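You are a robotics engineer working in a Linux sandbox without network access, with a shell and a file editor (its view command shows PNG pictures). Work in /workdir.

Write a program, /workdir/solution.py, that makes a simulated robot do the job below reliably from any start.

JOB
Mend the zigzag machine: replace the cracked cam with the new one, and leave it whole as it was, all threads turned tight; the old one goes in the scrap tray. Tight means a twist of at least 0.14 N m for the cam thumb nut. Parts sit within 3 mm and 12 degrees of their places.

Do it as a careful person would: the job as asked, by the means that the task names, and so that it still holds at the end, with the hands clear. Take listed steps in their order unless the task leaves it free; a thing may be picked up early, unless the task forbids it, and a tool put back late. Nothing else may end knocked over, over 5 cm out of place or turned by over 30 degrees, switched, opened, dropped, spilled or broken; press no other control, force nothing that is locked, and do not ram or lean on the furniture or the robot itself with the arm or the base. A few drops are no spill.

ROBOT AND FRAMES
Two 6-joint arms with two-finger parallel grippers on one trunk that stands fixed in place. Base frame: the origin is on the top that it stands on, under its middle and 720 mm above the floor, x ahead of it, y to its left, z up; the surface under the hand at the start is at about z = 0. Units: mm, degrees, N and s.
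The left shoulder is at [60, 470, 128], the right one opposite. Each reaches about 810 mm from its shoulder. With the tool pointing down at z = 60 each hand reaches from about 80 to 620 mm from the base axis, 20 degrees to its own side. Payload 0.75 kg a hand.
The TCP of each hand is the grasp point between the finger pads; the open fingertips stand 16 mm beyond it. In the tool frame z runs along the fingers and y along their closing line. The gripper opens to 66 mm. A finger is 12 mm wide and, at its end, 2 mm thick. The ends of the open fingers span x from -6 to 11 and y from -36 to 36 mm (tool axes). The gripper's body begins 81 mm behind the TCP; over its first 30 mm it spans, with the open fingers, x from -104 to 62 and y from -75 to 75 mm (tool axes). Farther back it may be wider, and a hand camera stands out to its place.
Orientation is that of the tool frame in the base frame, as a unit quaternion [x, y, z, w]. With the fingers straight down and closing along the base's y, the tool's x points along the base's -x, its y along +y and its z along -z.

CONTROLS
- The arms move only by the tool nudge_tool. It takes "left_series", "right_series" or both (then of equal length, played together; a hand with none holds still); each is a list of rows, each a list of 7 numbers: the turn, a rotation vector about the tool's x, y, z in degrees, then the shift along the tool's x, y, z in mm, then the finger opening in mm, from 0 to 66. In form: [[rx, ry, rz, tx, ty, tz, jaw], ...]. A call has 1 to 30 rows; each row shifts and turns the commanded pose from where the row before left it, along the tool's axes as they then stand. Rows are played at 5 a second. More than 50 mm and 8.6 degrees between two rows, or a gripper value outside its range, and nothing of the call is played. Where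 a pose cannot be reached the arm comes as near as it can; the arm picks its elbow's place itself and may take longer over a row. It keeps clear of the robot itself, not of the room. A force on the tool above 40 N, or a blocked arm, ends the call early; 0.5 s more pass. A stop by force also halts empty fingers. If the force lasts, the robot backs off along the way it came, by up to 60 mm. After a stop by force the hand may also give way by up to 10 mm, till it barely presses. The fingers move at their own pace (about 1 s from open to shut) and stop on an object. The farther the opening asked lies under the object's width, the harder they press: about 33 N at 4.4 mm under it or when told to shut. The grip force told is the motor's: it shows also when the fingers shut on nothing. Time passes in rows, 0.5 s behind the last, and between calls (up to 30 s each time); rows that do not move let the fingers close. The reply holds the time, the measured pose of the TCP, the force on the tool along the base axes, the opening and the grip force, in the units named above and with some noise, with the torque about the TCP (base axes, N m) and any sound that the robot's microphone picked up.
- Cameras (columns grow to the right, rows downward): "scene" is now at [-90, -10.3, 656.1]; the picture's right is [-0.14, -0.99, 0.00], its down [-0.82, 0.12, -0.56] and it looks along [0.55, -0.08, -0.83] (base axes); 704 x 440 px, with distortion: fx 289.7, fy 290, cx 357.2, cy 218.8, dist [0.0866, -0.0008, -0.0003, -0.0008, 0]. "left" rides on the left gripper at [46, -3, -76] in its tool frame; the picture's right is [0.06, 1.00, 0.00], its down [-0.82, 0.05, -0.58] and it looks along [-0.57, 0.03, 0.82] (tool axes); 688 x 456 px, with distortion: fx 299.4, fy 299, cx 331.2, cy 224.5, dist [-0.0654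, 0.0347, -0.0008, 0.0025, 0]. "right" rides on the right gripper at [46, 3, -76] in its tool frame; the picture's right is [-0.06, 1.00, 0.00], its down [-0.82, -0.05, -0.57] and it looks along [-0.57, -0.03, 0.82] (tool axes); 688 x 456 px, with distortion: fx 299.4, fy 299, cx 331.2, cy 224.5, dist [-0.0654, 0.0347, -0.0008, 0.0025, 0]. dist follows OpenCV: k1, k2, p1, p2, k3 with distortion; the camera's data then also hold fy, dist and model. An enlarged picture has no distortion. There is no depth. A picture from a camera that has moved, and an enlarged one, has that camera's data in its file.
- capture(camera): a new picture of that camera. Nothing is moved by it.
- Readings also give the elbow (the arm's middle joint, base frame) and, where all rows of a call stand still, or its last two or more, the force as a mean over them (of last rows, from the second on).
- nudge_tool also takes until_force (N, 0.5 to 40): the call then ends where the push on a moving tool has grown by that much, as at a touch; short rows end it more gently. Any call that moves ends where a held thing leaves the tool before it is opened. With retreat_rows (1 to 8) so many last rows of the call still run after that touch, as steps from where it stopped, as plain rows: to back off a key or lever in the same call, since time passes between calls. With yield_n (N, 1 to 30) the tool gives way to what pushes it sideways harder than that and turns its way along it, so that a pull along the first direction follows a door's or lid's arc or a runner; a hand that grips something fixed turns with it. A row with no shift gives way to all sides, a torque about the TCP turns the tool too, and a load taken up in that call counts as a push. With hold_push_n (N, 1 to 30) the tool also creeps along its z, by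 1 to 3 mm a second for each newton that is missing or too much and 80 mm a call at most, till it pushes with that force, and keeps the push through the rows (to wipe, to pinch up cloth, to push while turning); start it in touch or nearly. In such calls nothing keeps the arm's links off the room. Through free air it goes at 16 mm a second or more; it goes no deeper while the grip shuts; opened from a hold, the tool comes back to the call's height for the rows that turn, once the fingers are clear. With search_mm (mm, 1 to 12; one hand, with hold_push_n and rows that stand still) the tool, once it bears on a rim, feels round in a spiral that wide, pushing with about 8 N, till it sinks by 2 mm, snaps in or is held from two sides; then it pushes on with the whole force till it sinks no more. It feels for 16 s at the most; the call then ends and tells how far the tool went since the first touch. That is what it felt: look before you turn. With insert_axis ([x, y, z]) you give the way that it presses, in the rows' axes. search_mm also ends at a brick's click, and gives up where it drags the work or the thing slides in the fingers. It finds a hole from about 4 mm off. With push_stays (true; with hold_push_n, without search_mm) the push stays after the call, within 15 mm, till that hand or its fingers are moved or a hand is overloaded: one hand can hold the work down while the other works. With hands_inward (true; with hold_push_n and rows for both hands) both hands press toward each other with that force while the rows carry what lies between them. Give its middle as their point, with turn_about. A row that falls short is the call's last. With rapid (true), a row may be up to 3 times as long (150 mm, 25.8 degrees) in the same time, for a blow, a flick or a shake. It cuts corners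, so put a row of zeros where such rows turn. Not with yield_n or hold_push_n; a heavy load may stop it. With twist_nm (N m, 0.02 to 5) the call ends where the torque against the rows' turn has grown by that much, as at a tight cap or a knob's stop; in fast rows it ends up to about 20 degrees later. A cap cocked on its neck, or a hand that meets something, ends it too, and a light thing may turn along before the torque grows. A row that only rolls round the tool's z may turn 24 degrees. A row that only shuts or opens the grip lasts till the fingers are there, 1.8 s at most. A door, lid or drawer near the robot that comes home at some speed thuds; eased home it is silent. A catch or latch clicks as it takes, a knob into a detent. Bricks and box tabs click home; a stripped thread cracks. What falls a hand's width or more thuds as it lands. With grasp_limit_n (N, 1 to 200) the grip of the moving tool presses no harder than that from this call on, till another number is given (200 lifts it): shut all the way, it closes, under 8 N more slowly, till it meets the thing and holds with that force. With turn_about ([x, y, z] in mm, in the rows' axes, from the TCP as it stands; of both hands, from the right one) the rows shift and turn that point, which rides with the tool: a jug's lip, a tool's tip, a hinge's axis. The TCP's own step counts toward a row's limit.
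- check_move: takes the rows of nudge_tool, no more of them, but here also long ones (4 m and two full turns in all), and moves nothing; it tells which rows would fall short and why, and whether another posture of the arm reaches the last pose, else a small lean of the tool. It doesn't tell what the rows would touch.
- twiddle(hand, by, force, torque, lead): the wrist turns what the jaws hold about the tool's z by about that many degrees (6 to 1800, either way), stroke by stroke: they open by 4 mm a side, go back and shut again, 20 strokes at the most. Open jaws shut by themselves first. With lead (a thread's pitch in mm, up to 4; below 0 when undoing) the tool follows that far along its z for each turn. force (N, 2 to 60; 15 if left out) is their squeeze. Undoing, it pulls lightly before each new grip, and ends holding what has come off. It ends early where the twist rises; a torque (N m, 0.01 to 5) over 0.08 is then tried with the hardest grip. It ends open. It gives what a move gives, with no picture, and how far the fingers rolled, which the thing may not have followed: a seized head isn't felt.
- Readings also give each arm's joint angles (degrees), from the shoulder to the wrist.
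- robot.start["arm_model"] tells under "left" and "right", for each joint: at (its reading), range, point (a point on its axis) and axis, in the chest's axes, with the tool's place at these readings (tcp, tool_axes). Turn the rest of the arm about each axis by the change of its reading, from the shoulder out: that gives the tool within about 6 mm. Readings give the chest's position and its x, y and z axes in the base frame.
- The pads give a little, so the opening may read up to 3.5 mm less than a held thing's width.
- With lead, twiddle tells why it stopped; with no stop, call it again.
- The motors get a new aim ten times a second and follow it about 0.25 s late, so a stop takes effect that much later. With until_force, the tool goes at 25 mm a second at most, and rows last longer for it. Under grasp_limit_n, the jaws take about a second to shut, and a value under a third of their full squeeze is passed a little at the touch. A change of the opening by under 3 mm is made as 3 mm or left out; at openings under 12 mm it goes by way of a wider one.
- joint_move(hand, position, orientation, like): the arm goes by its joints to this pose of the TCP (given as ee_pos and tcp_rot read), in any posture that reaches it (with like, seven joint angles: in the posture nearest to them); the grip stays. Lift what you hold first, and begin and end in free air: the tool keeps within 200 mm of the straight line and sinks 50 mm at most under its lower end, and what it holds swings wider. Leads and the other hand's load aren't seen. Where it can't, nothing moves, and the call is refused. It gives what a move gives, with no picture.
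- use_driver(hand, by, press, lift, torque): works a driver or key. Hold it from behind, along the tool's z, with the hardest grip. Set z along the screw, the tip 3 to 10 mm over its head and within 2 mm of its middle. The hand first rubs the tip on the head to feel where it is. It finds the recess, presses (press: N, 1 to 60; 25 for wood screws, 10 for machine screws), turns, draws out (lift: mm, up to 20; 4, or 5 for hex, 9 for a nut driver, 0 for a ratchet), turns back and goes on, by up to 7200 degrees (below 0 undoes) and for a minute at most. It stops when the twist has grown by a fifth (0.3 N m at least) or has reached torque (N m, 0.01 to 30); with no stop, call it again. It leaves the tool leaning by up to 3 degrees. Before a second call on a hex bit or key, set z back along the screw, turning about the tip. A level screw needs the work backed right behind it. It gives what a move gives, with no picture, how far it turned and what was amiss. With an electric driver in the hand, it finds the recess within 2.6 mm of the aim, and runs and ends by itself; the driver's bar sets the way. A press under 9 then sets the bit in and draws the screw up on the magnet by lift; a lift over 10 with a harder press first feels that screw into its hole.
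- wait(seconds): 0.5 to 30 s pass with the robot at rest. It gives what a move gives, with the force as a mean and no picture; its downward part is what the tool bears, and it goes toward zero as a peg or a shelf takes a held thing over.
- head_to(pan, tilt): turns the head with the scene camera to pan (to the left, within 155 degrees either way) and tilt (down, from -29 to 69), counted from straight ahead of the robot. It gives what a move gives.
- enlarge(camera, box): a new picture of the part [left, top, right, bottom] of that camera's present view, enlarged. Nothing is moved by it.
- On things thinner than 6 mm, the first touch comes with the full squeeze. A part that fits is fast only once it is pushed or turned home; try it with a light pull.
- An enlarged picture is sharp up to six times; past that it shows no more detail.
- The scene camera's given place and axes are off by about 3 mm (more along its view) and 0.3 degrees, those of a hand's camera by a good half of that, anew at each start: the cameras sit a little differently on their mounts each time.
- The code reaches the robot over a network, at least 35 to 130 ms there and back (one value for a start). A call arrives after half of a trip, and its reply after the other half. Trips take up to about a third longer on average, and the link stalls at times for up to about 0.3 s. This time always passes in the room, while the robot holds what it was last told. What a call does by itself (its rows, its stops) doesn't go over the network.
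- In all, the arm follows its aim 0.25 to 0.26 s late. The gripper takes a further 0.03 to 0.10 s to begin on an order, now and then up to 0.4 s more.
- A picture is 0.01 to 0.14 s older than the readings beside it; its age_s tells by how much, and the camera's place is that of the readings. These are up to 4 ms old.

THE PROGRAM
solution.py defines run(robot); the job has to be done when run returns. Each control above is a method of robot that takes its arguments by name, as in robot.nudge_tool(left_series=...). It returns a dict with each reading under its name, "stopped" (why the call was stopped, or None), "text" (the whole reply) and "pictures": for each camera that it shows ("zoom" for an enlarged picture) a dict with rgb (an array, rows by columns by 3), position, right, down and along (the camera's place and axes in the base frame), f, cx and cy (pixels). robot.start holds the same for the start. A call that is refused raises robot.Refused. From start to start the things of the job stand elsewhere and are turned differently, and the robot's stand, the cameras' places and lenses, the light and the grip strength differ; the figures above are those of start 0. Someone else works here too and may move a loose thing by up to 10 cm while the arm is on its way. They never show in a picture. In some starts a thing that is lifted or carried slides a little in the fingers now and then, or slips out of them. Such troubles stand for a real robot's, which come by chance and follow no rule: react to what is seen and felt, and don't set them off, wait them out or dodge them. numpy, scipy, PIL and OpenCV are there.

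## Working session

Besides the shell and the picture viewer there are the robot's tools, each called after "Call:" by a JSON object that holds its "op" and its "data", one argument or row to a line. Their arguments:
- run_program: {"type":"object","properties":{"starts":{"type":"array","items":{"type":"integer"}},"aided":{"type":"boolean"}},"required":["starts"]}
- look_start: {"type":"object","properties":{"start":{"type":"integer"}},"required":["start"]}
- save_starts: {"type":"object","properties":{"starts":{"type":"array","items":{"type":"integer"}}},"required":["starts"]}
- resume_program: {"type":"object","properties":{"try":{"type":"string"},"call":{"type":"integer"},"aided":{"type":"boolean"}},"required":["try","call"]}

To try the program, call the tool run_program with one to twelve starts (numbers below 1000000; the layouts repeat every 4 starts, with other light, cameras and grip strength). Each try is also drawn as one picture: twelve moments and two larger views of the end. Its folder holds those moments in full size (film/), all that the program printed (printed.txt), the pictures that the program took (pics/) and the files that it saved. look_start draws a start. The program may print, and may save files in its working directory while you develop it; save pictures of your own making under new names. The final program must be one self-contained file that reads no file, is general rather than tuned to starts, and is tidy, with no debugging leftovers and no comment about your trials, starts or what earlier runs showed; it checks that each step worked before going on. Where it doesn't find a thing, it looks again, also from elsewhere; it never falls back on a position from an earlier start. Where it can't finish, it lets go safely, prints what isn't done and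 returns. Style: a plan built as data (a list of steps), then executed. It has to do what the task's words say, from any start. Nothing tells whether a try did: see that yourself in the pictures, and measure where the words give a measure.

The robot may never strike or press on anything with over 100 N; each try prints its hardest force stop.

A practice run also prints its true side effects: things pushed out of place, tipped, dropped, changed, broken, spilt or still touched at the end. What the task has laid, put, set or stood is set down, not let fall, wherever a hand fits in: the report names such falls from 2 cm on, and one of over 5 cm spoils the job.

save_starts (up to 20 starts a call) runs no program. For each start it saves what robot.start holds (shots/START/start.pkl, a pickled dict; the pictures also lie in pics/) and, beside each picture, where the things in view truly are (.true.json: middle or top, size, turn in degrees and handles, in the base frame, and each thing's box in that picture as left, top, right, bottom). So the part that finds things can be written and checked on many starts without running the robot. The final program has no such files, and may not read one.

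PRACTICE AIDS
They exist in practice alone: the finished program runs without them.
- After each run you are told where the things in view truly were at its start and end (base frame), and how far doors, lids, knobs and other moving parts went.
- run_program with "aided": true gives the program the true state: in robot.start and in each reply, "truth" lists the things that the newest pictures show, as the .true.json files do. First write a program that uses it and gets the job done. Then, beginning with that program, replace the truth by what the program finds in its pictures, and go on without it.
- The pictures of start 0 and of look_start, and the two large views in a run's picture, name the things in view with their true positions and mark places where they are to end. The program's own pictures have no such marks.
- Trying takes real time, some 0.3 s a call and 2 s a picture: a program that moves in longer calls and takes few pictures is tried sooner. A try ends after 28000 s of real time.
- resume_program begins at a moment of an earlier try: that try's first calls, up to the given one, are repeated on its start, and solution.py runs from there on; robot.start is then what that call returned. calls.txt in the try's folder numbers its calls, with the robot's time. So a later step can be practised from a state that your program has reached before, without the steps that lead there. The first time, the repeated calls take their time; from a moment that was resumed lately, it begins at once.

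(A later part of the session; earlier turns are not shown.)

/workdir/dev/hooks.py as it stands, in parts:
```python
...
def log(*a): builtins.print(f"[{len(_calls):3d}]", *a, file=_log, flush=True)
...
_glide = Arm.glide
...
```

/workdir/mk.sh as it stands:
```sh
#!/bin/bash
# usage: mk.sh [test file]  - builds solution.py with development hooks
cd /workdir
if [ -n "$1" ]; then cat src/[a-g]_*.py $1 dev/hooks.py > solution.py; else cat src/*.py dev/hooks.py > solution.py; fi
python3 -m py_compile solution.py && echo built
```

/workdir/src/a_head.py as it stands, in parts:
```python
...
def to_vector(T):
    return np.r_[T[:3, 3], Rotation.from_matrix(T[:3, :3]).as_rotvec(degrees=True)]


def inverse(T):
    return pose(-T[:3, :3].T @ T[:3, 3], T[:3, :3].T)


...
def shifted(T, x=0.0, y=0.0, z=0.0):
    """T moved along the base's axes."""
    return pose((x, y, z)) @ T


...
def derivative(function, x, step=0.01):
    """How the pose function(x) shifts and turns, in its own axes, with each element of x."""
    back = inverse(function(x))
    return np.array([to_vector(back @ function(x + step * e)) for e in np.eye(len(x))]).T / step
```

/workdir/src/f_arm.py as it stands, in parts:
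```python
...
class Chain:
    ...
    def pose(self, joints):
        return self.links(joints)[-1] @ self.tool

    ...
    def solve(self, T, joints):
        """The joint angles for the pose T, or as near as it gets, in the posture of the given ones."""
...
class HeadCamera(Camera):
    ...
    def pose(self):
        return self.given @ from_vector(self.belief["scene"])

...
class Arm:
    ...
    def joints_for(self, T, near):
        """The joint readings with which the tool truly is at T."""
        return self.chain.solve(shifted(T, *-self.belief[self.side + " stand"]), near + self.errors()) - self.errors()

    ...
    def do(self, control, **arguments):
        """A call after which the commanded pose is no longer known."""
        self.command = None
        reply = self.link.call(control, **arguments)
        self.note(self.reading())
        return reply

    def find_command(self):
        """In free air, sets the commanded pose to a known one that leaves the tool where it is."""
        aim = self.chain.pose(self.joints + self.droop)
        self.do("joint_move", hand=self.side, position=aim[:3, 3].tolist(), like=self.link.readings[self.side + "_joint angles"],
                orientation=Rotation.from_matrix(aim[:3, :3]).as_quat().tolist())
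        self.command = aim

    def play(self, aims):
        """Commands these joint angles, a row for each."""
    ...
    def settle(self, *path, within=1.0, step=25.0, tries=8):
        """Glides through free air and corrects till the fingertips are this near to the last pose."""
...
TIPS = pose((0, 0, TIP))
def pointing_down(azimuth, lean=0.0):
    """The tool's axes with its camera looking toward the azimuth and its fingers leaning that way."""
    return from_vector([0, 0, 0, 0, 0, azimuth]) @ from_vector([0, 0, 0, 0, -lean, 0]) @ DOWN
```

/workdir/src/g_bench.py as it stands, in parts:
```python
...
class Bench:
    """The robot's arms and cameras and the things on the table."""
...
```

```bash
cd /workdir; cat runs/009_start0/log.txt | cut -c1-250
```

```text
[  2]   l t=4 tips [500.93 272.69 238.  ] miss [ 0.93  2.69 -0.1 ] [-0.02 -0.11 -0.01] dq [-0.33 -0.24  0.43 -0.03 -0.3  -0.35] droop [ 0.  -1.  -0.5  0.   0.   0. ] F [1.3, 0.0, 1.0] jaw 65.9/0.1
[  3]   l t=6 tips [500.07 271.41 238.4 ] miss [0.07 1.41 0.3 ] [0.02 0.11 0.23] dq [-0.17  0.   -0.06  0.03  0.17  0.08] droop [ 0.16 -0.88 -0.72  0.01  0.15  0.17] F [-10.2, 4.3, -6.1] jaw 65.9/0.0
[  4]   l t=7 tips [500.47 269.59 238.5 ] miss [ 0.47 -0.41  0.4 ] [-0.05 -0.22 -0.01] dq [ 0.04 -0.04 -0.01 -0.05 -0.17  0.01] droop [ 0.25 -0.88 -0.69 -0.    0.06  0.14] F [-0.4, 0.6, -0.5] jaw 65.9/0.0
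[  5] zero       t=8.2 dq [-0.01 -0.06  0.01  0.05  0.27  0.  ] tips [ 1.14 -0.06 -0.4   0.05  0.22  0.  ] F [-12.1, 5.7, -7.1] [-0.01, -0.13, 0.05]
[  6] zero       t=9.4 dq [-0.02  0.08 -0.28  0.08  0.53  0.  ] tips [ 1.26 -0.1  -0.7   0.07  0.34  0.  ] F [-12.1, 5.6, -7.4] [-0.04, -0.14, 0.06]
[  7] zero       t=10.6 dq [-0.    0.   -0.17  0.05  0.39  0.01] tips [ 1.1  -0.15 -0.8   0.05  0.22  0.  ] F [-11.0, 5.6, -6.6] [-0.03, -0.05, 0.1]
[  8] zero       t=11.7 dq [-0.    0.02 -0.21  0.05  0.42  0.01] tips [ 1.1  -0.15 -0.9   0.05  0.22  0.  ] F [-10.8, 4.0, -5.7] [0.0, -0.12, 0.09]
[  9] zero       t=12.9 dq [ 0.02  0.04 -0.26  0.05  0.44  0.03] tips [ 1.02 -0.33 -0.9   0.05  0.22  0.  ] F [-10.3, 3.9, -6.3] [-0.01, -0.08, 0.04]
[ 10] zero       t=14.0 dq [ 0.02  0.04 -0.26  0.05  0.44  0.03] tips [ 1.02 -0.33 -0.9   0.05  0.22  0.  ] F [-9.3, 4.9, -5.0] [-0.01, -0.06, 0.09]
[ 11] zero       t=15.2 dq [ 0.03  0.07 -0.32  0.05  0.47  0.05] tips [ 0.98 -0.42 -1.    0.05  0.22  0.  ] F [-8.6, 3.6, -5.4] [-0.01, -0.11, 0.08]
[ 12] zero       t=16.4 dq [ 0.02  0.1  -0.38  0.05  0.5   0.04] tips [ 0.88 -0.38 -1.    0.05  0.22  0.  ] F [-8.8, 4.0, -5.3] [0.02, -0.06, 0.04]
[ 13] tiny       t=17.7 dq [ 0.04 -0.01 -0.21  0.03  0.33 -0.06] tips [ 0.81 -0.46 -1.1   0.02  0.11  0.11] F [-8.0, 3.8, -4.2] [-0.02, -0.06, 0.08]
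[ 14] tiny       t=19.1 dq [ 0.04  0.02 -0.26  0.03  0.35 -0.06] tips [ 0.72 -0.42 -1.1   0.02  0.11  0.11] F [-6.9, 3.4, -3.5] [-0.01, -0.06, 0.08]
[ 15] tiny       t=20.4 dq [ 0.05  0.04 -0.29  0.03  0.36 -0.05] tips [ 0.68 -0.51 -1.1   0.02  0.11  0.11] F [-6.3, 3.5, -3.9] [-0.05, -0.06, 0.06]
[ 16] tiny       t=21.8 dq [ 0.06  0.1  -0.41  0.03  0.42 -0.05] tips [ 0.55 -0.56 -1.2   0.02  0.11  0.11] F [-0.7, 0.5, 0.4] [-0.01, 0.02, 0.06]
[ 17] tiny       t=23.2 dq [ 0.03  0.07 -0.3  -0.    0.23 -0.08] tips [ 0.1  -0.26 -0.9   0.    0.    0.11] F [6.4, -2.9, 5.5] [0.08, 0.13, 0.05]
[ 18] tiny       t=24.5 dq [ 0.04  0.07 -0.28 -0.    0.21 -0.07] tips [ 0.06 -0.35 -0.8   0.   -0.    0.11] F [6.4, -2.1, 4.1] [0.08, 0.08, 0.04]
[ 19] tiny       t=25.9 dq [ 0.05  0.03 -0.19 -0.    0.16 -0.07] tips [ 0.15 -0.4  -0.7   0.   -0.    0.11] F [5.8, -2.4, 4.6] [0.02, 0.06, 0.01]
[ 20] tiny       t=27.2 dq [ 0.05  0.01 -0.11 -0.    0.11 -0.07] tips [ 0.15 -0.4  -0.5   0.   -0.    0.11] F [4.6, -2.0, 3.2] [0.1, 0.07, 0.05]
[ 21] tiny       t=28.6 dq [ 0.04  0.1  -0.25  0.03  0.26 -0.06] tips [ 0.27 -0.44 -0.4   0.02  0.11  0.11] F [4.8, -1.6, 3.3] [0.1, 0.05, 0.04]
[ 22] tiny       t=30.0 dq [ 0.07  0.04 -0.11  0.03  0.18 -0.03] tips [ 0.38 -0.71 -0.2   0.02  0.11  0.11] F [5.3, -1.3, 3.5] [0.04, 0.09, 0.06]
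[ 23] tiny10     t=32.5 dq [ 0.09  0.   -0.    0.03  0.11 -0.02] tips [ 0.43 -0.84 -0.    0.02  0.11  0.11] F [3.4, -2.0, 2.9] [0.05, 0.05, 0.05]
[ 24] tiny10     t=35.1 dq [ 0.09 -0.04  0.09  0.03  0.06 -0.01] tips [ 0.52 -0.88  0.1   0.02  0.11  0.11] F [3.3, -1.0, 2.4] [0.03, 0.06, 0.03]
[ 25] tiny10     t=37.6 dq [ 0.06 -0.07  0.16  0.14 -0.   -0.01] tips [ 0.47 -1.01  0.2   0.14  0.09  0.11] F [3.2, -1.3, 2.1] [-0.02, 0.06, 0.02]
[ 26] tiny10     t=40.2 dq [ 0.05  0.05 -0.03  0.17  0.18 -0.12] tips [ 0.51 -1.01  0.3   0.16  0.2   0.22] F [2.0, -0.3, 1.7] [0.02, 0.05, 0.0]
[ 27] tiny10     t=42.8 dq [ 0.06  0.11 -0.13  0.17  0.22 -0.11] tips [ 0.33 -1.15  0.3   0.16  0.2   0.22] F [1.2, -0.7, 1.0] [0.0, 0.04, 0.01]
[ 28] tiny10     t=45.3 dq [ 0.06  0.1  -0.09  0.17  0.19 -0.11] tips [ 0.33 -1.15  0.4   0.16  0.2   0.22] F [2.0, -0.7, 1.9] [0.01, 0.07, 0.02]
[ 29] tiny10     t=47.9 dq [ 0.06  0.1  -0.09  0.17  0.19 -0.11] tips [ 0.33 -1.15  0.4   0.16  0.2   0.22] F [1.5, -1.3, 0.7] [0.03, 0.01, 0.06]
[ 30] tiny10     t=50.4 dq [ 0.08  0.07 -0.03  0.17  0.15 -0.09] tips [ 0.38 -1.29  0.5   0.16  0.2   0.22] F [1.0, 0.2, 0.3] [0.02, 0.0, 0.01]
[ 31] tiny10     t=53.0 dq [ 0.08  0.07 -0.03  0.17  0.15 -0.09] tips [ 0.38 -1.29  0.5   0.16  0.2   0.22] F [0.9, -0.3, 0.9] [0.04, 0.01, 0.01]
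[ 32] tiny10     t=55.5 dq [ 0.08  0.07 -0.03  0.17  0.15 -0.09] tips [ 0.38 -1.29  0.5   0.16  0.2   0.22] F [1.3, -0.2, 0.4] [0.04, 0.0, 0.03]
[ 33] updown     t=57.5 dq [ 0.08  0.07 -0.87  0.18  0.52 -0.09] tips [ 0.01 -1.3  -3.7   0.18 -0.27  0.22] F [4.7, -1.7, 5.0] [0.06, 0.14, 0.0]
[ 34] updown     t=59.5 dq [ 0.09  0.16 -0.15  0.14  0.08 -0.09] tips [-0.32 -1.31  0.6   0.14  0.09  0.22] F [9.0, -4.5, 5.8] [0.04, 0.1, 0.02]
[ 35] updown     t=61.4 dq [ 0.09  0.03 -0.38  0.12  0.32 -0.1 ] tips [ 0.35 -1.18 -1.6   0.11 -0.02  0.22] F [3.4, -1.2, 2.9] [0.02, 0.02, -0.03]
[ 36] updown     t=63.4 dq [ 0.11  0.27 -0.56  0.14  0.38 -0.07] tips [-0.27 -1.44 -0.5   0.14  0.09  0.22] F [8.2, -3.6, 6.1] [0.04, 0.06, -0.03]
[ 37] updown     t=65.3 dq [ 0.11  0.38 -0.67  0.14  0.37 -0.07] tips [-0.72 -1.46 -0.1   0.14  0.09  0.22] F [7.4, -3.4, 5.2] [0.05, 0.07, 0.04]
[ 38] updown     t=67.3 dq [ 0.13  0.36 -0.94  0.09  0.44 -0.06] tips [-1.01 -1.46 -1.6   0.09 -0.14  0.22] F [6.9, -3.3, 6.1] [0.03, 0.13, 0.05]
[ 39] updown     t=69.3 dq [ 0.08  0.37 -0.25  0.2   0.19 -0.08] tips [-0.51 -1.43  1.9   0.18  0.31  0.22] F [11.5, -5.5, 5.1] [0.08, 0.11, 0.03]
[ 40] updown     t=71.2 dq [ 0.11  0.4  -0.53  0.14  0.22 -0.07] tips [-1.03 -1.43  0.7   0.14  0.09  0.22] F [8.8, -3.8, 4.9] [0.07, 0.11, 0.04]
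[ 41] updown     t=73.2 dq [ 0.11  0.39 -0.56  0.14  0.26 -0.07] tips [-0.94 -1.47  0.5   0.14  0.09  0.22] F [9.2, -3.9, 5.0] [0.06, 0.1, 0.0]
[ 42] updown     t=75.2 dq [ 0.08  0.4  -0.41  0.2   0.33 -0.08] tips [-0.38 -1.37  1.3   0.18  0.31  0.22] F [10.3, -4.5, 5.7] [0.04, 0.09, 0.04]
[ 43] jm         t=76.0 dq [ 0.08  0.4  -0.41  0.2   0.33 -0.08] tips [-0.38 -1.37  1.3   0.18  0.31  0.22] F [10.1, -4.7, 7.3] [0.03, 0.1, 0.0]
[ 44] jm         t=76.8 dq [ 0.08  0.36 -0.36  0.2   0.3  -0.08] tips [-0.29 -1.42  1.3   0.18  0.31  0.22] F [10.5, -5.0, 5.2] [0.07, 0.08, 0.02]
[ 45] jm         t=77.5 dq [ 0.08  0.35 -0.32  0.2   0.28 -0.08] tips [-0.29 -1.42  1.4   0.18  0.31  0.22] F [9.3, -4.6, 4.7] [0.06, 0.07, 0.02]
[ 46] jm         t=78.3 dq [ 0.09  0.32 -0.26  0.2   0.25 -0.07] tips [-0.2  -1.46  1.4   0.18  0.31  0.22] F [9.0, -3.9, 5.8] [0.04, 0.09, -0.01]
[ 47] jm         t=79.0 dq [ 0.09  0.32 -0.26  0.2   0.25 -0.07] tips [-0.2  -1.46  1.4   0.18  0.31  0.22] F [8.0, -4.4, 4.1] [0.01, 0.07, 0.01]
[ 48] jm         t=79.8 dq [ 0.09  0.32 -0.26  0.2   0.25 -0.07] tips [-0.2  -1.46  1.4   0.18  0.31  0.22] F [9.3, -4.3, 3.8] [0.04, 0.09, 0.01]
[ 49] jm         t=80.5 dq [ 0.09  0.29 -0.21  0.2   0.23 -0.07] tips [-0.11 -1.5   1.4   0.18  0.31  0.22] F [8.3, -3.8, 4.9] [0.06, 0.07, 0.0]
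[ 50] jm         t=81.3 dq [ 0.09  0.28 -0.17  0.2   0.2  -0.07] tips [-0.11 -1.5   1.5   0.18  0.31  0.22] F [8.4, -4.2, 5.3] [0.0, 0.05, 0.02]
[ 51] jm         t=82.1 dq [ 0.09  0.28 -0.17  0.2   0.2  -0.07] tips [-0.11 -1.5   1.5   0.18  0.31  0.22] F [7.8, -3.3, 4.2] [0.03, 0.1, -0.01]
[ 52] jm         t=82.8 dq [ 0.09  0.28 -0.17  0.2   0.2  -0.07] tips [-0.11 -1.5   1.5   0.18  0.31  0.22] F [7.2, -3.3, 3.7] [0.04, 0.05, 0.03]
[ 53] wait       t=86.4 dq [ 0.1   0.21 -0.06  0.2   0.16 -0.06] tips [ 0.08 -1.58  1.5   0.18  0.31  0.22] F [6.0, -3.2, 3.7] [0.01, 0.08, -0.04]
[ 54] wait       t=89.9 dq [ 0.15  0.45 -0.5   0.1   0.5  -0.05] tips [-0.02 -1.6   1.3   0.1   0.45  0.22] F [5.5, -2.3, 2.1] [0.01, 0.01, -0.02]
[ 55] wait       t=93.5 dq [ 0.15  0.42 -0.45  0.1   0.48 -0.04] tips [ 0.07 -1.64  1.3   0.1   0.45  0.22] F [4.0, -1.8, 1.4] [-0.03, 0.04, 0.0]
[ 56] wait       t=97.0 dq [ 0.15  0.43 -0.49  0.1   0.51 -0.04] tips [ 0.07 -1.64  1.2   0.1   0.45  0.22] F [4.1, -1.3, 1.3] [0.0, 0.03, 0.0]
[ 57] jm6        t=97.8 dq [ 0.15  0.43 -0.49  0.1   0.51 -0.04] tips [ 0.07 -1.64  1.2   0.1   0.45  0.22] F [3.5, -2.6, 2.3] [0.01, 0.03, 0.0]
[ 58] jm6        t=98.6 dq [ 0.15  0.31 -2.11  0.12  1.77 -0.03] tips [ 1.74 -1.69 -7.81  0.11 -0.02  0.22] F [-14.7, 6.9, -8.2] [-0.05, -0.1, 0.0]
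[ 59] jm6        t=99.4 dq [ 0.12  0.35 -0.15  0.2   0.11 -0.15] tips [-0.54 -1.74  2.2   0.18  0.31  0.34] F [11.4, -6.0, 5.6] [0.04, 0.05, 0.01]
[ 60] jm6        t=100.2 dq [ 0.13  0.49 -2.22  0.17  1.92 -0.15] tips [ 1.72 -1.67 -6.81  0.16  0.2   0.34] F [-14.5, 6.2, -7.7] [-0.03, -0.11, -0.05]
[ 61] jm6        t=101.0 dq [ 0.12  0.44 -0.4   0.2   0.28 -0.16] tips [-0.63 -1.7   1.7   0.18  0.31  0.34] F [10.8, -4.4, 6.1] [0.07, 0.08, 0.04]
[ 62] jm6        t=101.8 dq [ 0.14  0.49 -2.11  0.17  1.82 -0.13] tips [ 1.55 -1.81 -6.31  0.16  0.2   0.34] F [-13.3, 7.1, -7.9] [-0.05, -0.07, 0.02]
[ 63] jm6        t=102.6 dq [ 0.11  0.31 -0.13  0.2   0.13 -0.17] tips [-0.37 -1.6   2.    0.18  0.31  0.34] F [11.0, -6.1, 6.4] [0.02, 0.09, 0.04]
[ 64] jm6        t=103.4 dq [ 0.14  0.37 -2.09  0.14  1.81 -0.03] tips [ 1.77 -1.7  -7.21  0.14  0.09  0.22] F [-14.7, 6.7, -8.2] [-0.05, -0.08, 0.02]
[ 65] jm6        t=104.2 dq [ 0.16  0.42 -0.9   0.14  0.57 -0.02] tips [-0.57 -1.86 -0.9   0.14  0.09  0.22] F [7.3, -3.4, 4.8] [0.07, 0.06, 0.01]
[ 66] jm6        t=105.1 dq [ 0.13  0.44 -1.93  0.17  1.68 -0.04] tips [ 1.5  -1.68 -5.81  0.16  0.2   0.22] F [-13.5, 6.5, -7.7] [-0.05, -0.1, 0.0]
[ 67] jm6        t=105.9 dq [ 0.13  0.43 -0.91  0.14  0.57 -0.05] tips [-0.58 -1.63 -0.9   0.14  0.09  0.22] F [8.9, -2.9, 5.6] [0.06, 0.1, 0.03]
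[ 68] jm6        t=106.7 dq [ 0.15  0.42 -1.98  0.14  1.65 -0.03] tips [ 1.33 -1.72 -6.31  0.14  0.09  0.22] F [-13.4, 5.7, -8.5] [-0.06, -0.06, 0.03]
[ 69] roll       t=108.8 dq [ 0.15  0.85 -3.13  0.17  2.48 -0.02] tips [ 1.31 -1.82 -8.31  0.16  0.2   0.22] F [-14.8, 8.0, -8.7] [-0.08, -0.07, -0.12]
[ 70] roll       t=111.0 dq [ 0.18  0.81 -2.87  0.03  2.17 -0.17] tips [ 0.7  -1.63 -7.3   0.02  0.11  0.36] F [1.7, -0.4, 1.3] [0.04, 0.09, -0.11]
[ 71] roll       t=113.2 dq [ 0.14  0.81 -2.75  0.09  1.81 -0.19] tips [-0.4  -1.51 -6.8   0.09 -0.14  0.36] F [5.1, -1.7, 3.4] [-0.01, -0.09, -0.06]
[ 72] roll       t=115.3 dq [ 0.22  0.98 -3.04 -0.04  2.41 -0.02] tips [ 0.96 -1.69 -6.71 -0.04  0.36  0.22] F [-12.4, 6.2, -6.7] [-0.03, -0.12, -0.1]
[ 73] roll       t=117.5 dq [ 0.17  0.88 -3.1  -0.07  2.47 -0.33] tips [ 1.26 -1.17 -7.91 -0.06  0.25  0.47] F [-13.8, 7.4, -8.4] [-0.01, -0.08, -0.11]
[ 74] roll       t=119.6 dq [ 0.15  0.88 -2.89  0.03  2.13 -0.06] tips [ 0.38 -1.37 -6.9   0.02  0.11  0.22] F [-4.2, 2.3, -3.3] [-0.03, -0.1, -0.11]
[ 74] cpu 0.534464509
```

```bash
cd /workdir; cat > dev/t6.py <<'E'

def run(robot):
    b = Bench(robot); L, R = b.arms
    L.find_command()
    G = pose((500, 270, 255)) @ pointing_down(-24, 0)
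    L.settle(G, tries=3)
    def show(tag):
        T = L.pose() @ TIPS; Rd = b.link.readings
        log(f"{tag:10s} t={Rd['clock']:.1f} q {np.array(Rd['left_joint angles'])[[0,1,3,4,5,6]]} tips {to_vector(inverse(T0) @ T)} F {Rd['left_contact_force']} {Rd['left_torque']}")
    def nud(rows, **k): L.do('nudge_tool', left_series=[[*r, 66] for r in rows], **k)
    q0, T0 = L.joints, L.pose() @ TIPS
    show('start')
    for i in range(4): L.do('wait', seconds=.5); show('wait')
    for n in (1, 5, 25):
        for i in range(6):
            nud([[0, 0, 0, 0, 0, -10]] + [[0] * 6] * 2)
            nud([[0, 0, 0, 0, 0, 10 / n]] * n); show(f'down{n}')
            L.do('wait', seconds=1); show('  wait')
    for i in range(40): nud([[0, 0, 0, 0, 0, -.4]]); show('up.4')
    for i in range(20): nud([[0, 0, 0, .3, 0, 0]]); show('x.3')
    for i in range(20): nud([[0, 0, 0, 0, .3, 0]]); show('y.3')
E
./mk.sh dev/t6.py
```

```text
built
```

Call:
{"op": "run_program", "data": {
  "starts": [0],
  "aided": true
}}

```text
start 0: the program ran to its end; ended at 169 s after 142 calls; force stops 0; side effects: none; picture: runs/010_start0/film.png
truly, at the start (base frame, mm): new cam middle [165.0, 320.0, 8.0], turned -65.0 degrees; top cover middle [195.0, 57.0, 230.0], turned -90.0 degrees; scrap tray top [145.0, -260.0, 4.0], turned -90.0 degrees; leaflet middle [411.0, -307.0, 133.0], turned -86.0 degrees; fabric bolt middle [360.0, -800.0, 203.0], turned -91.0 degrees; scrap tray middle [145.0, -260.0, 13.0], turned -90.0 degrees
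truly, at the end (base frame, mm): new cam middle [165.0, 320.0, 8.0], turned -65.0 degrees; top cover middle [195.0, 57.0, 230.0], turned -90.0 degrees; scrap tray top [145.0, -260.0, 4.0], turned -90.0 degrees; leaflet middle [411.0, -307.0, 133.0], turned -86.0 degrees; fabric bolt middle [360.0, -800.0, 203.0], turned -91.0 degrees; scrap tray middle [145.0, -260.0, 13.0], turned -90.0 degrees; zigzag machine middle [195.0, 55.0, 122.0], turned -90.0 degrees
```

```bash
cd /workdir; cat runs/010_start0/log.txt | cut -c1-250
```

```text
[  2]   l t=4 tips [502.97 271.71 234.1 ] miss [ 2.97  1.71 -4.  ] [ 0.02  0.11 -0.01] dq [-0.34  0.39  0.15  0.03 -0.42 -0.34] droop [ 0.  -1.  -0.5  0.   0.   0. ] F [13.7, -5.3, 6.3] jaw 65.9/0.1
[  3]   l t=6 tips [500.54 270.85 236.6 ] miss [ 0.54  0.85 -1.5 ] [0.16 0.2  0.1 ] dq [-0.09  0.2  -0.04 -0.07  0.09 -0.01] droop [ 0.17 -1.19 -0.57 -0.01  0.21  0.17] F [-0.8, 0.2, -2.4] jaw 65.9/0.0
[  4]   l t=7 tips [499.14 270.15 237.5 ] miss [-0.86  0.15 -0.6 ] [ 0.16  0.2  -0.01] dq [ 0.05 -0.03  0.18 -0.07  0.1   0.02] droop [ 0.21 -1.29 -0.55  0.02  0.17  0.18] F [-0.9, 1.0, -2.9] jaw 65.9/0.0
[  4] start      t=7.3 q [ 24.5  29.2  42.6   0.  108.5   0.4] tips [0. 0. 0. 0. 0. 0.] F [-0.9, 1.0, -2.9] [-0.03, -0.05, -0.06]
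[  5] wait       t=8.3 q [ 24.5  29.2  42.6   0.  108.5   0.4] tips [ 0.   0.  -0.2  0.  -0.  -0. ] F [-1.3, 1.5, -2.7] [0.0, -0.03, -0.08]
[  6] wait       t=9.4 q [ 24.5  29.2  42.6   0.  108.6   0.4] tips [ 0.18 -0.08 -0.4   0.   -0.    0.  ] F [-5.0, 3.4, -5.0] [-0.04, -0.08, -0.04]
[  7] wait       t=10.4 q [ 24.5  29.2  42.5   0.  108.6   0.4] tips [ 0.18 -0.08 -0.5   0.   -0.   -0.  ] F [-4.9, 2.9, -4.4] [-0.02, -0.1, -0.04]
[  8] wait       t=11.5 q [ 24.5  29.2  42.5   0.  108.6   0.4] tips [ 0.36  0.06 -0.6  -0.   -0.   -0.  ] F [-4.3, 1.4, -3.6] [-0.01, -0.11, -0.04]
[ 10] down1      t=13.4 q [ 24.5  29.7  41.9   0.  108.7   0.5] tips [-1.48 -0.14 -0.01  0.11 -0.02  0.  ] F [13.2, -5.2, 7.1] [0.04, 0.07, -0.04]
[ 11]   wait     t=14.9 q [ 24.5  29.6  42.    0.  108.6   0.5] tips [-1.35 -0.16  0.49  0.02  0.11  0.  ] F [14.0, -6.8, 6.8] [0.06, 0.07, -0.01]
[ 13] down1      t=17.1 q [ 24.5  29.9  41.8   0.  108.7   0.5] tips [-1.97 -0.32  1.69  0.02  0.11  0.  ] F [16.0, -7.2, 7.4] [0.05, 0.12, -0.03]
[ 14]   wait     t=18.6 q [ 24.5  29.8  42.1   0.  108.6   0.5] tips [-1.98 -0.32  2.29  0.02  0.11  0.  ] F [16.1, -7.1, 7.5] [0.05, 0.09, -0.03]
[ 16] down1      t=20.5 q [ 24.5  30.   41.5   0.  108.9   0.5] tips [-2.2  -0.11  0.29  0.02  0.11  0.  ] F [16.2, -7.0, 7.5] [0.04, 0.07, -0.05]
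[ 17]   wait     t=22.1 q [ 24.5  29.9  41.8   0.  108.8   0.5] tips [-1.89 -0.46  1.69  0.05  0.22  0.  ] F [16.2, -6.2, 7.7] [0.07, 0.1, -0.03]
[ 19] down1      t=24.0 q [ 24.5  30.   41.6   0.  108.9   0.5] tips [-2.23 -0.36  0.89  0.11 -0.02  0.  ] F [16.9, -5.8, 6.7] [0.04, 0.1, 0.01]
[ 20]   wait     t=25.5 q [ 24.5  29.9  41.7   0.  108.8   0.5] tips [-2.1  -0.37  1.19  0.02  0.11  0.  ] F [14.7, -5.7, 7.4] [0.06, 0.09, -0.03]
[ 22] down1      t=27.5 q [ 24.5  29.9  41.8   0.  108.8   0.5] tips [-1.97 -0.32  1.69  0.02  0.11  0.  ] F [16.6, -7.4, 7.6] [0.04, 0.07, -0.05]
[ 23]   wait     t=29.0 q [ 24.5  29.9  41.9   0.  108.7   0.5] tips [-1.85 -0.37  2.09  0.05  0.22  0.  ] F [16.5, -7.9, 6.3] [0.03, 0.03, -0.05]
[ 25] down1      t=30.9 q [ 24.5  29.8  42.4   0.  108.5   0.5] tips [-1.72 -0.64  3.39  0.07  0.34  0.  ] F [18.0, -7.2, 6.4] [0.03, 0.07, -0.08]
[ 26]   wait     t=32.5 q [ 24.6  29.7  42.6   0.  108.3   0.5] tips [-1.45 -0.76  3.59  0.07  0.34  0.  ] F [16.9, -7.5, 6.7] [0.04, 0.1, -0.09]
[ 28] down5      t=35.2 q [ 24.6  29.8  42.3   0.  108.5   0.5] tips [-1.45 -0.76  3.09  0.07  0.34  0.  ] F [18.3, -7.9, 6.9] [0.04, 0.06, -0.06]
[ 29]   wait     t=36.7 q [ 24.6  29.8  42.3   0.  108.5   0.5] tips [-1.36 -0.8   2.89  0.07  0.34  0.  ] F [10.9, -5.0, 5.0] [-0.01, 0.02, -0.04]
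[ 31] down5      t=39.5 q [ 24.6  29.9  42.    0.  108.6   0.5] tips [-1.98 -0.97  2.99  0.07  0.34  0.  ] F [17.6, -8.3, 8.2] [0.0, 0.07, 0.01]
[ 32]   wait     t=41.0 q [ 24.6  29.9  42.1   0.  108.6   0.5] tips [-1.75 -0.96  2.89  0.07  0.34  0.  ] F [16.3, -6.9, 7.8] [0.06, 0.12, -0.01]
[ 34] down5      t=43.7 q [ 24.6  29.9  41.4   0.  109.    0.5] tips [-1.97 -1.02 -0.81  0.11 -0.02  0.  ] F [14.2, -6.1, 7.1] [0.05, 0.09, -0.06]
[ 35]   wait     t=45.3 q [ 24.6  29.9  41.5   0.  108.9   0.5] tips [-1.88 -1.02 -0.31 -0.   -0.    0.  ] F [14.8, -7.7, 7.0] [0.07, 0.1, -0.02]
[ 37] down5      t=48.0 q [ 24.6  30.2  41.5   0.  108.9   0.5] tips [-2.37 -0.8   1.99  0.05  0.22  0.  ] F [18.2, -7.9, 7.7] [0.06, 0.11, -0.06]
[ 38]   wait     t=49.5 q [ 24.6  30.1  41.5   0.  108.9   0.5] tips [-2.19 -0.88  1.79  0.05  0.22  0.  ] F [17.4, -7.4, 6.5] [0.05, 0.09, -0.07]
[ 40] down5      t=52.2 q [ 24.6  29.7  42.4   0.  108.6   0.5] tips [-0.94 -1.1   2.29  0.07  0.34  0.  ] F [17.6, -7.1, 8.3] [0.0, 0.09, 0.01]
[ 41]   wait     t=53.8 q [ 24.6  29.6  42.5   0.  108.5   0.5] tips [-0.71 -1.09  2.29  0.07  0.34  0.  ] F [16.9, -8.5, 6.3] [0.03, 0.06, 0.0]
[ 43] down5      t=56.6 q [ 24.6  29.6  41.8   0.  108.8   0.5] tips [-1.03 -1.11 -1.11  0.11 -0.02  0.  ] F [14.6, -5.4, 6.4] [0.0, 0.1, -0.03]
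[ 44]   wait     t=58.1 q [ 24.6  29.6  41.8   0.  108.8   0.5] tips [-0.94 -1.15 -1.21  0.11 -0.02  0.  ] F [12.8, -5.6, 6.3] [0.03, 0.07, -0.02]
[ 46] down25     t=64.8 q [ 24.6  29.8  42.    0.  108.7   0.6] tips [-1.72 -0.98  1.79  0.02  0.11  0.  ] F [15.8, -6.9, 7.0] [0.04, 0.09, -0.07]
[ 47]   wait     t=66.4 q [ 24.6  29.8  42.1   0.  108.6   0.6] tips [-1.54 -1.06  1.69  0.02  0.11  0.  ] F [15.2, -7.0, 6.4] [0.05, 0.07, -0.04]
[ 49] down25     t=73.1 q [ 24.6  29.8  42.3   0.  108.5   0.6] tips [-1.23 -1.52  2.69  0.07  0.34  0.  ] F [18.5, -7.5, 7.2] [0.03, 0.1, 0.01]
[ 50]   wait     t=74.8 q [ 24.6  29.7  42.4   0.  108.5   0.6] tips [-1.1  -1.46  2.49  0.07  0.34  0.  ] F [15.5, -7.0, 6.7] [0.06, 0.07, -0.03]
[ 52] down25     t=81.5 q [ 24.6  29.7  42.1   0.  108.7   0.6] tips [-0.77 -1.4   0.99  0.05  0.22  0.  ] F [10.0, -4.3, 2.7] [0.02, 0.08, 0.02]
[ 53]   wait     t=83.1 q [ 24.6  29.7  42.1   0.  108.7   0.6] tips [-0.94 -1.44  0.89  0.02  0.11  0.  ] F [10.5, -4.0, 4.1] [0.07, 0.08, -0.01]
[ 55] down25     t=89.8 q [ 24.6  29.7  42.3   0.  108.6   0.6] tips [-1.36 -1.47  2.19  0.05  0.22  0.  ] F [15.2, -6.5, 6.5] [0.01, 0.11, -0.05]
[ 56]   wait     t=91.4 q [ 24.6  29.7  42.3   0.  108.6   0.6] tips [-1.26 -1.51  2.09  0.05  0.22  0.  ] F [14.6, -6.5, 5.3] [0.02, 0.06, -0.04]
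[ 58] down25     t=98.1 q [ 24.6  29.8  42.4   0.  108.5   0.6] tips [-1.37 -1.57  3.19  0.07  0.34  0.  ] F [17.2, -8.7, 8.0] [0.05, 0.11, 0.03]
[ 59]   wait     t=99.6 q [ 24.6  29.7  42.6   0.  108.3   0.6] tips [-1.37 -1.57  3.49  0.07  0.34  0.  ] F [16.6, -7.0, 6.8] [0.02, 0.09, 0.03]
[ 61] down25     t=106.4 q [ 24.6  29.7  41.6   0.  108.9   0.6] tips [-1.24 -1.34 -1.21  0.11 -0.02  0.  ] F [13.6, -5.7, 7.2] [0.05, 0.11, -0.01]
[ 62]   wait     t=107.9 q [ 24.6  29.7  41.7   0.  108.9   0.6] tips [-1.11 -1.29 -1.21  0.11 -0.02  0.  ] F [11.8, -6.6, 6.5] [0.03, 0.08, 0.02]
[ 63] up.4       t=108.7 q [ 24.6  29.7  41.7   0.  108.9   0.6] tips [-1.02 -1.33 -1.31  0.11 -0.02  0.  ] F [1.5, -0.3, 0.2] [-0.05, -0.07, -0.05]
[ 64] up.4       t=109.4 q [ 24.6  29.7  41.7   0.  108.9   0.6] tips [-0.93 -1.37 -1.31  0.11 -0.02  0.  ] F [1.6, -0.3, -0.8] [-0.03, -0.12, -0.03]
[ 65] up.4       t=110.2 q [ 24.6  29.7  41.6   0.  108.9   0.6] tips [-0.93 -1.37 -1.41  0.11 -0.02  0.  ] F [1.8, -1.0, -0.7] [-0.1, -0.05, -0.02]
[ 66] up.4       t=110.9 q [ 24.6  29.6  41.6   0.  108.9   0.6] tips [-0.93 -1.37 -1.51  0.11 -0.02  0.  ] F [1.2, -0.9, -1.1] [-0.03, -0.1, -0.03]
[ 67] up.4       t=111.7 q [ 24.6  29.6  41.6   0.  109.2   0.6] tips [-0.07 -1.49 -1.5   0.02  0.11  0.  ] F [-6.5, 2.9, -6.3] [-0.06, -0.07, -0.03]
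[ 68] up.4       t=112.5 q [ 24.6  29.6  41.6   0.  109.2   0.6] tips [-0.07 -1.49 -1.7   0.02  0.11  0.  ] F [-6.0, 3.0, -6.7] [-0.07, -0.11, -0.04]
[ 69] up.4       t=113.2 q [ 24.6  29.6  41.4   0.  109.3   0.6] tips [ 0.02 -1.53 -2.6   0.02  0.11  0.  ] F [-7.1, 3.8, -7.3] [-0.03, -0.08, -0.02]
[ 70] up.4       t=114.0 q [ 24.6  29.6  41.4   0.  109.3   0.6] tips [ 0.02 -1.53 -2.8   0.02  0.11  0.  ] F [-6.9, 3.7, -7.0] [-0.03, -0.08, -0.01]
[ 71] up.4       t=114.7 q [ 24.6  29.6  41.1   0.  109.6   0.6] tips [ 0.29 -1.42 -4.3   0.02  0.11  0.  ] F [-8.6, 4.7, -7.1] [-0.06, -0.09, -0.02]
[ 72] up.4       t=115.5 q [ 24.6  29.6  41.    0.  109.6   0.6] tips [ 0.16 -1.41 -4.4   0.11 -0.02  0.  ] F [-7.9, 3.3, -6.4] [-0.09, -0.1, -0.03]
[ 73] up.4       t=116.2 q [ 24.6  29.6  41.    0.  109.7   0.6] tips [ 0.61 -1.45 -4.6   0.02  0.11  0.  ] F [-6.9, 2.0, -6.0] [-0.04, -0.09, 0.05]
[ 74] up.4       t=117.0 q [ 24.6  29.6  41.    0.  109.7   0.6] tips [ 0.52 -1.41 -4.7   0.02  0.11  0.  ] F [-6.9, 2.7, -5.3] [-0.04, -0.12, 0.02]
[ 75] up.4       t=117.8 q [ 24.6  29.6  40.6   0.  110.    0.6] tips [ 0.86 -1.5  -7.    0.09 -0.14  0.  ] F [-11.1, 4.9, -7.5] [-0.07, -0.1, 0.03]
[ 76] up.4       t=118.5 q [ 24.6  29.6  40.4   0.  110.1   0.6] tips [ 0.76 -1.24 -7.9   0.09 -0.14  0.  ] F [-11.2, 5.1, -7.4] [-0.03, -0.1, 0.03]
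[ 77] up.4       t=119.3 q [ 24.6  29.6  40.2   0.  110.3   0.6] tips [ 1.27 -1.25 -8.8   0.06 -0.25 -0.  ] F [-11.2, 3.9, -7.4] [-0.04, -0.07, 0.01]
[ 78] up.4       t=120.0 q [ 24.6  29.6  40.2   0.  110.3   0.6] tips [ 1.18 -1.21 -8.9   0.06 -0.25 -0.  ] F [-11.7, 5.4, -7.0] [-0.04, -0.08, 0.03]
[ 79] up.4       t=120.8 q [ 24.6  29.8  39.1   0.  110.8   0.6] tips [  0.47  -1.38 -12.6    0.1   -0.61  -0.  ] F [-15.3, 6.6, -9.7] [-0.05, -0.07, -0.04]
[ 80] up.4       t=121.6 q [ 24.6  29.8  39.1   0.  110.8   0.6] tips [  0.38  -1.34 -12.6    0.1   -0.61  -0.  ] F [-8.6, 4.4, -4.3] [0.0, -0.04, 0.04]
[ 81] up.4       t=122.3 q [ 24.6  29.8  39.1   0.  110.9   0.6] tips [  0.51  -1.29 -12.6    0.1   -0.61  -0.  ] F [-12.8, 4.6, -7.3] [-0.06, -0.12, 0.01]
[ 82] up.4       t=123.1 q [ 24.6  29.8  39.    0.  110.9   0.6] tips [  0.51  -1.29 -12.7    0.1   -0.61  -0.  ] F [-11.7, 5.4, -6.9] [-0.05, -0.08, 0.01]
[ 83] up.4       t=123.8 q [ 24.6  29.9  39.    0.  110.9   0.6] tips [  0.38  -1.34 -12.7    0.1   -0.61  -0.  ] F [-12.0, 5.1, -6.5] [-0.02, -0.11, 0.0]
[ 84] up.4       t=124.6 q [ 24.6  29.9  38.7   0.  111.2   0.6] tips [  0.93  -1.36 -13.9    0.1   -0.61  -0.  ] F [-15.1, 6.6, -9.0] [-0.03, -0.07, 0.02]
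[ 85] up.4       t=125.3 q [ 24.6  29.9  38.6   0.  111.2   0.6] tips [  0.83  -1.32 -14.     0.1   -0.61  -0.  ] F [-14.9, 7.1, -8.0] [-0.02, -0.12, -0.01]
[ 86] up.4       t=126.1 q [ 24.6  30.   38.1   0.  111.6   0.6] tips [  1.56  -1.42 -16.1    0.1   -0.61  -0.  ] F [-15.1, 7.9, -9.9] [-0.03, -0.1, 0.0]
[ 87] up.4       t=126.9 q [ 24.6  30.   38.    0.  111.6   0.6] tips [  1.47  -1.37 -16.1    0.1   -0.61  -0.  ] F [-15.5, 6.9, -8.5] [0.0, -0.08, -0.02]
[ 88] up.4       t=127.6 q [ 24.6  30.   37.8   0.  111.8   0.6] tips [  1.83  -1.31 -16.89   0.1   -0.61  -0.  ] F [-15.3, 6.7, -8.5] [-0.03, -0.06, -0.06]
[ 89] up.4       t=128.4 q [ 24.6  30.   37.8   0.  111.8   0.6] tips [  1.74  -1.27 -16.89   0.1   -0.61  -0.  ] F [-6.8, 3.0, -2.8] [0.03, 0.04, 0.02]
[ 90] up.4       t=129.1 q [ 24.6  30.   37.8   0.  112.    0.6] tips [  2.19  -1.32 -16.89   0.02  -0.47  -0.  ] F [-13.7, 5.5, -8.1] [-0.02, -0.12, 0.03]
[ 91] up.4       t=129.9 q [ 24.6  30.   37.8   0.  112.    0.6] tips [  2.06  -1.3  -16.99   0.1   -0.61  -0.  ] F [-13.2, 6.0, -7.6] [-0.02, -0.06, 0.05]
[ 92] up.4       t=130.7 q [ 24.6  30.1  37.8   0.  112.    0.6] tips [  2.06  -1.3  -16.99   0.1   -0.61  -0.  ] F [-11.9, 5.0, -7.4] [-0.03, -0.09, 0.02]
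[ 93] up.4       t=131.4 q [ 24.6  30.1  37.7   0.  112.    0.6] tips [  2.14  -1.19 -17.09   0.02  -0.47  -0.  ] F [-13.1, 6.6, -7.5] [-0.04, -0.08, 0.02]
[ 94] up.4       t=132.3 q [ 24.6  30.1  37.3   0.  112.3   0.6] tips [  2.56  -1.41 -18.79   0.1   -0.61  -0.  ] F [-14.9, 6.5, -9.2] [-0.05, -0.08, 0.01]
[ 95] up.4       t=133.0 q [ 24.6  30.3  37.1   0.  112.4   0.6] tips [  2.15  -1.34 -18.59   0.1   -0.61  -0.  ] F [-16.4, 7.5, -8.5] [-0.04, -0.08, 0.06]
[ 96] up.4       t=133.8 q [ 24.6  30.3  37.    0.  112.6   0.6] tips [  2.47  -1.37 -18.99   0.1   -0.61  -0.  ] F [-15.2, 6.8, -9.2] [-0.01, -0.11, -0.02]
[ 97] up.4       t=134.5 q [ 24.6  30.3  36.9   0.  112.6   0.6] tips [  2.38  -1.33 -18.99   0.1   -0.61  -0.  ] F [-13.7, 6.3, -8.8] [-0.03, -0.12, -0.01]
[ 98] up.4       t=135.3 q [ 24.6  30.6  36.2   0.  112.9   0.6] tips [  1.85  -1.31 -20.09   0.1   -0.61  -0.  ] F [-15.0, 7.1, -9.5] [-0.02, -0.06, 0.0]
[ 99] up.4       t=136.1 q [ 24.6  30.6  36.2   0.  113.    0.6] tips [  2.1   -1.31 -20.29   0.13  -0.5   -0.  ] F [-14.0, 6.2, -9.1] [-0.04, -0.07, -0.02]
[100] up.4       t=136.8 q [ 24.6  30.6  36.1   0.  113.    0.6] tips [  2.01  -1.27 -20.29   0.13  -0.5   -0.  ] F [-13.7, 6.6, -8.2] [-0.04, -0.08, -0.01]
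[101] up.4       t=137.6 q [ 24.6  30.6  35.9   0.  113.2   0.6] tips [  2.03  -1.39 -21.49   0.1   -0.61  -0.  ] F [-15.2, 7.2, -10.0] [-0.03, -0.1, -0.04]
[102] up.4       t=138.3 q [ 24.6  30.6  35.9   0.  113.2   0.6] tips [  1.94  -1.35 -21.49   0.1   -0.61  -0.  ] F [-14.8, 7.1, -8.0] [-0.02, -0.09, 0.0]
[103] x.3        t=139.1 q [ 24.6  30.6  35.9   0.  113.2   0.6] tips [  2.03  -1.39 -21.49   0.1   -0.61  -0.  ] F [-6.3, 2.9, -5.4] [0.0, -0.06, -0.02]
[104] x.3        t=139.8 q [ 24.6  30.6  35.9   0.  113.2   0.6] tips [  1.94  -1.35 -21.49   0.1   -0.61  -0.  ] F [-7.0, 3.1, -4.0] [-0.04, -0.13, -0.05]
[105] x.3        t=140.6 q [ 24.6  30.6  35.8   0.  113.2   0.6] tips [  1.94  -1.35 -21.49   0.1   -0.61  -0.  ] F [-7.0, 3.1, -4.9] [-0.04, -0.08, -0.06]
[106] x.3        t=141.4 q [ 24.6  30.6  35.8   0.  113.2   0.6] tips [  1.94  -1.35 -21.49   0.1   -0.61  -0.  ] F [-6.4, 2.1, -4.6] [-0.01, -0.12, -0.02]
[107] x.3        t=142.1 q [ 24.6  30.7  35.8   0.  113.2   0.6] tips [  1.9   -1.44 -21.49   0.1   -0.61  -0.  ] F [-6.2, 3.1, -3.2] [-0.02, -0.07, 0.01]
[108] x.3        t=142.9 q [ 24.6  30.7  35.8   0.  113.2   0.6] tips [  1.9   -1.44 -21.59   0.1   -0.61  -0.  ] F [-6.0, 2.7, -3.9] [-0.02, -0.08, 0.0]
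[109] x.3        t=143.6 q [ 24.6  30.7  35.9   0.  113.1   0.6] tips [  1.68  -1.45 -21.09   0.1   -0.61  -0.  ] F [8.1, -3.0, 5.4] [0.07, 0.07, -0.04]
[110] x.3        t=144.4 q [ 24.6  30.6  36.7   0.  112.7   0.6] tips [  1.86  -1.48 -17.09   0.06  -0.25  -0.  ] F [12.7, -6.0, 7.3] [0.04, 0.11, -0.05]
[111] x.3        t=145.2 q [ 24.6  30.6  36.8   0.  112.7   0.6] tips [  1.98  -1.53 -17.09   0.09  -0.14   0.  ] F [13.2, -5.8, 6.9] [0.06, 0.07, -0.05]
[112] x.3        t=145.9 q [ 24.6  30.6  36.8   0.  112.7   0.6] tips [  1.98  -1.53 -17.09   0.09  -0.14   0.  ] F [12.8, -5.9, 6.4] [0.08, 0.06, -0.04]
[113] x.3        t=146.7 q [ 24.6  30.6  37.4   0.  112.5   0.6] tips [  2.23  -1.6  -14.19   0.02   0.11   0.  ] F [17.4, -6.9, 8.7] [0.07, 0.13, -0.06]
[114] x.3        t=147.4 q [ 24.7  30.6  37.4   0.  112.5   0.6] tips [  2.23  -1.6  -14.19   0.02   0.11   0.  ] F [16.1, -6.8, 7.4] [0.01, 0.1, -0.07]
[115] x.3        t=148.2 q [ 24.7  30.4  38.1   0.  112.1   0.6] tips [  2.33  -1.42 -12.69   0.05   0.22   0.  ] F [15.0, -6.9, 6.3] [-0.01, 0.01, -0.04]
[116] x.3        t=148.9 q [ 24.7  30.4  38.1   0.  112.1   0.6] tips [  2.33  -1.42 -12.79   0.05   0.22   0.  ] F [14.6, -7.5, 6.0] [-0.01, 0.0, -0.01]
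[117] x.3        t=149.7 q [ 24.7  30.4  38.1   0.  112.1   0.6] tips [  2.43  -1.46 -12.89   0.05   0.22   0.  ] F [14.5, -7.3, 5.3] [0.03, -0.03, -0.03]
[118] x.3        t=150.5 q [ 24.7  30.3  38.1   0.  112.1   0.6] tips [  2.52  -1.5  -12.99   0.05   0.22   0.  ] F [13.9, -5.6, 5.6] [0.02, -0.03, -0.03]
[119] x.3        t=151.2 q [ 24.7  30.3  38.1   0.  112.1   0.6] tips [  2.56  -1.41 -13.09   0.05   0.22   0.  ] F [16.3, -7.3, 6.4] [0.0, -0.01, 0.0]
[120] x.3        t=152.0 q [ 24.7  29.9  38.6   0.  112.    0.6] tips [  3.86  -1.44 -13.59   0.05   0.22   0.  ] F [18.7, -9.1, 8.5] [0.04, 0.09, -0.04]
[121] x.3        t=152.7 q [ 24.7  29.9  38.7   0.  112.    0.6] tips [  3.95  -1.48 -13.59   0.05   0.22   0.  ] F [17.8, -7.9, 8.1] [0.05, 0.09, -0.02]
[122] x.3        t=153.5 q [ 24.7  29.9  38.7   0.  111.9   0.6] tips [  3.95  -1.48 -13.69   0.05   0.22   0.  ] F [14.2, -6.2, 7.1] [0.07, 0.09, -0.03]
[123] y.3        t=154.3 q [ 24.7  29.9  38.7   0.  111.9   0.6] tips [  3.95  -1.48 -13.79   0.05   0.22   0.  ] F [13.2, -6.4, 5.3] [0.05, 0.11, 0.01]
[124] y.3        t=155.0 q [ 24.7  29.9  38.7   0.  111.9   0.6] tips [  3.95  -1.48 -13.89   0.05   0.22   0.  ] F [14.6, -8.4, 7.4] [0.01, 0.08, 0.02]
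[125] y.3        t=155.8 q [ 24.7  29.8  38.7   0.  111.9   0.6] tips [  3.99  -1.39 -13.88   0.05   0.22   0.  ] F [14.5, -7.2, 7.2] [0.03, 0.13, 0.04]
[126] y.3        t=156.5 q [ 24.7  29.8  38.8   0.  111.9   0.6] tips [  4.09  -1.43 -13.98   0.05   0.22   0.  ] F [15.1, -7.4, 5.9] [0.05, 0.09, 0.05]
[127] y.3        t=157.3 q [ 24.6  29.8  38.8   0.  111.9   0.6] tips [  4.09  -1.43 -14.08   0.05   0.22   0.  ] F [14.4, -6.8, 6.7] [0.04, 0.09, 0.05]
[128] y.3        t=158.0 q [ 24.6  29.8  38.8   0.  111.9   0.6] tips [  4.18  -1.38 -14.08   0.02   0.11   0.  ] F [13.5, -6.3, 6.9] [0.05, 0.07, 0.02]
[129] y.3        t=158.8 q [ 24.6  29.8  38.8   0.  111.9   0.6] tips [  4.18  -1.38 -14.08   0.02   0.11   0.  ] F [16.1, -8.4, 8.8] [0.04, 0.08, 0.09]
[130] y.3        t=159.6 q [ 24.6  29.8  38.9   0.  111.9   0.6] tips [  4.41  -1.37 -14.08   0.02   0.11   0.  ] F [15.7, -7.7, 8.4] [0.03, 0.09, 0.09]
[131] y.3        t=160.3 q [ 24.6  29.7  39.1   0.  111.8   0.5] tips [  4.57  -1.32 -13.38   0.05   0.22   0.  ] F [17.9, -9.1, 8.9] [0.04, 0.08, 0.11]
[132] y.3        t=161.1 q [ 24.6  29.7  39.1   0.  111.8   0.5] tips [  4.61  -1.23 -13.38   0.05   0.22   0.  ] F [16.6, -9.4, 8.5] [0.05, 0.09, 0.11]
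[133] y.3        t=161.8 q [ 24.6  29.7  39.1   0.  111.9   0.5] tips [  5.2   -0.82 -13.68   0.1    0.45   0.  ] F [1.1, -1.2, -2.8] [-0.04, -0.08, 0.08]
[134] y.3        t=162.6 q [ 24.6  29.7  39.1   0.  111.9   0.5] tips [  5.2   -0.72 -13.88   0.07   0.34   0.  ] F [-0.1, -1.7, -3.6] [-0.04, -0.09, 0.12]
[135] y.3        t=163.3 q [ 24.6  29.7  39.1   0.  111.9   0.5] tips [  5.21  -0.72 -13.98   0.07   0.34   0.  ] F [0.5, -2.4, -3.3] [-0.03, -0.08, 0.1]
[136] y.3        t=164.1 q [ 24.5  29.7  39.    0.  111.9   0.5] tips [  5.25  -0.63 -14.18   0.07   0.34   0.  ] F [1.1, -0.7, -3.3] [-0.02, -0.11, 0.1]
[137] y.3        t=164.9 q [ 24.5  29.6  39.    0.  111.9   0.4] tips [  4.88  -0.14 -14.48   0.05   0.22   0.  ] F [11.2, -7.3, 4.7] [0.04, 0.07, 0.14]
[138] y.3        t=165.6 q [ 24.4  29.6  39.    0.  111.9   0.4] tips [  4.91   0.17 -14.58   0.05   0.22   0.  ] F [8.7, -5.7, 2.9] [0.02, 0.04, 0.13]
[139] y.3        t=166.4 q [ 24.4  29.6  39.1   0.  111.9   0.4] tips [  4.95   0.26 -14.68   0.05   0.22   0.  ] F [7.8, -4.7, 2.7] [-0.01, 0.01, 0.13]
[140] y.3        t=167.2 q [ 24.4  29.6  39.1   0.  111.9   0.3] tips [  4.98   0.9  -14.68   0.02   0.11   0.  ] F [6.2, -4.4, 1.2] [-0.01, -0.1, 0.11]
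[141] y.3        t=167.9 q [ 24.3  29.6  39.1   0.  111.9   0.2] tips [  5.09   1.4  -14.78   0.02   0.11   0.  ] F [5.5, -3.6, 2.0] [-0.01, -0.06, 0.13]
[142] y.3        t=168.7 q [ 24.3  29.6  39.1   0.  111.9   0.2] tips [  5.13   1.49 -14.88   0.02   0.11   0.  ] F [5.0, -2.8, 0.6] [-0.03, -0.08, 0.14]
[142] cpu 0.730855879
```

```bash
cd /workdir; cat > dev/t6.py <<'E'

def run(robot):
    b = Bench(robot); L, R = b.arms
    L.find_command(); rng = np.random.default_rng(1)
    def fix(G, lead, soft, gain, wrist, hold, centre):
        e = L.joints_for(G, L.joints) - L.joints
        if wrist:
            J = derivative(lambda q: L.chain.pose(q) @ TIPS, L.joints) / np.array([.2, .2, 1, .4, .4, .3])[:, None]
            reg = np.diag(1 / np.array([.1, .08, .15, 1, 1, 1]) ** 2)
            e = np.linalg.solve(J.T @ J + reg, J.T @ J @ e)
        goal = L.joints + e
        L.play([goal + L.droop + lead * L.SLACK * np.clip(e / soft, -1, 1)] * hold + [goal + L.droop] * centre)
        L.droop = L.droop + gain * (goal - L.joints)
        return to_vector(inverse(G @ TIPS) @ L.pose() @ TIPS)
    for lean in (0, 12):
        G0 = pose((500, 270, 255)) @ pointing_down(-24, lean)
        _glide(L, G0); 
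        for i in range(3): fix(G0, .8, .08, .5, 0, 3, 1)
        for v in ((1, .08, .15, 0, 3, 1), (.6, .08, .15, 0, 3, 1), (.8, .2, .15, 0, 3, 1), (.8, .08, .15, 0, 3, 0), (.8, .1, .15, 1, 3, 1), (.8, .1, .15, 1, 3, 0)):
            E = []
            for i in range(6):
                G = shifted(G0, *rng.normal(0, 2, 3))
                E += [[fix(G, *v) for k in range(4)]]
            E = np.array(E); log(lean, v, 'first', np.sqrt((E[:, 0] ** 2).mean(0)), 'later', np.sqrt((E[:, 1:] ** 2).mean((0, 1))), 'droop', L.droop)
E
./mk.sh dev/t6.py
```

```text
built
```

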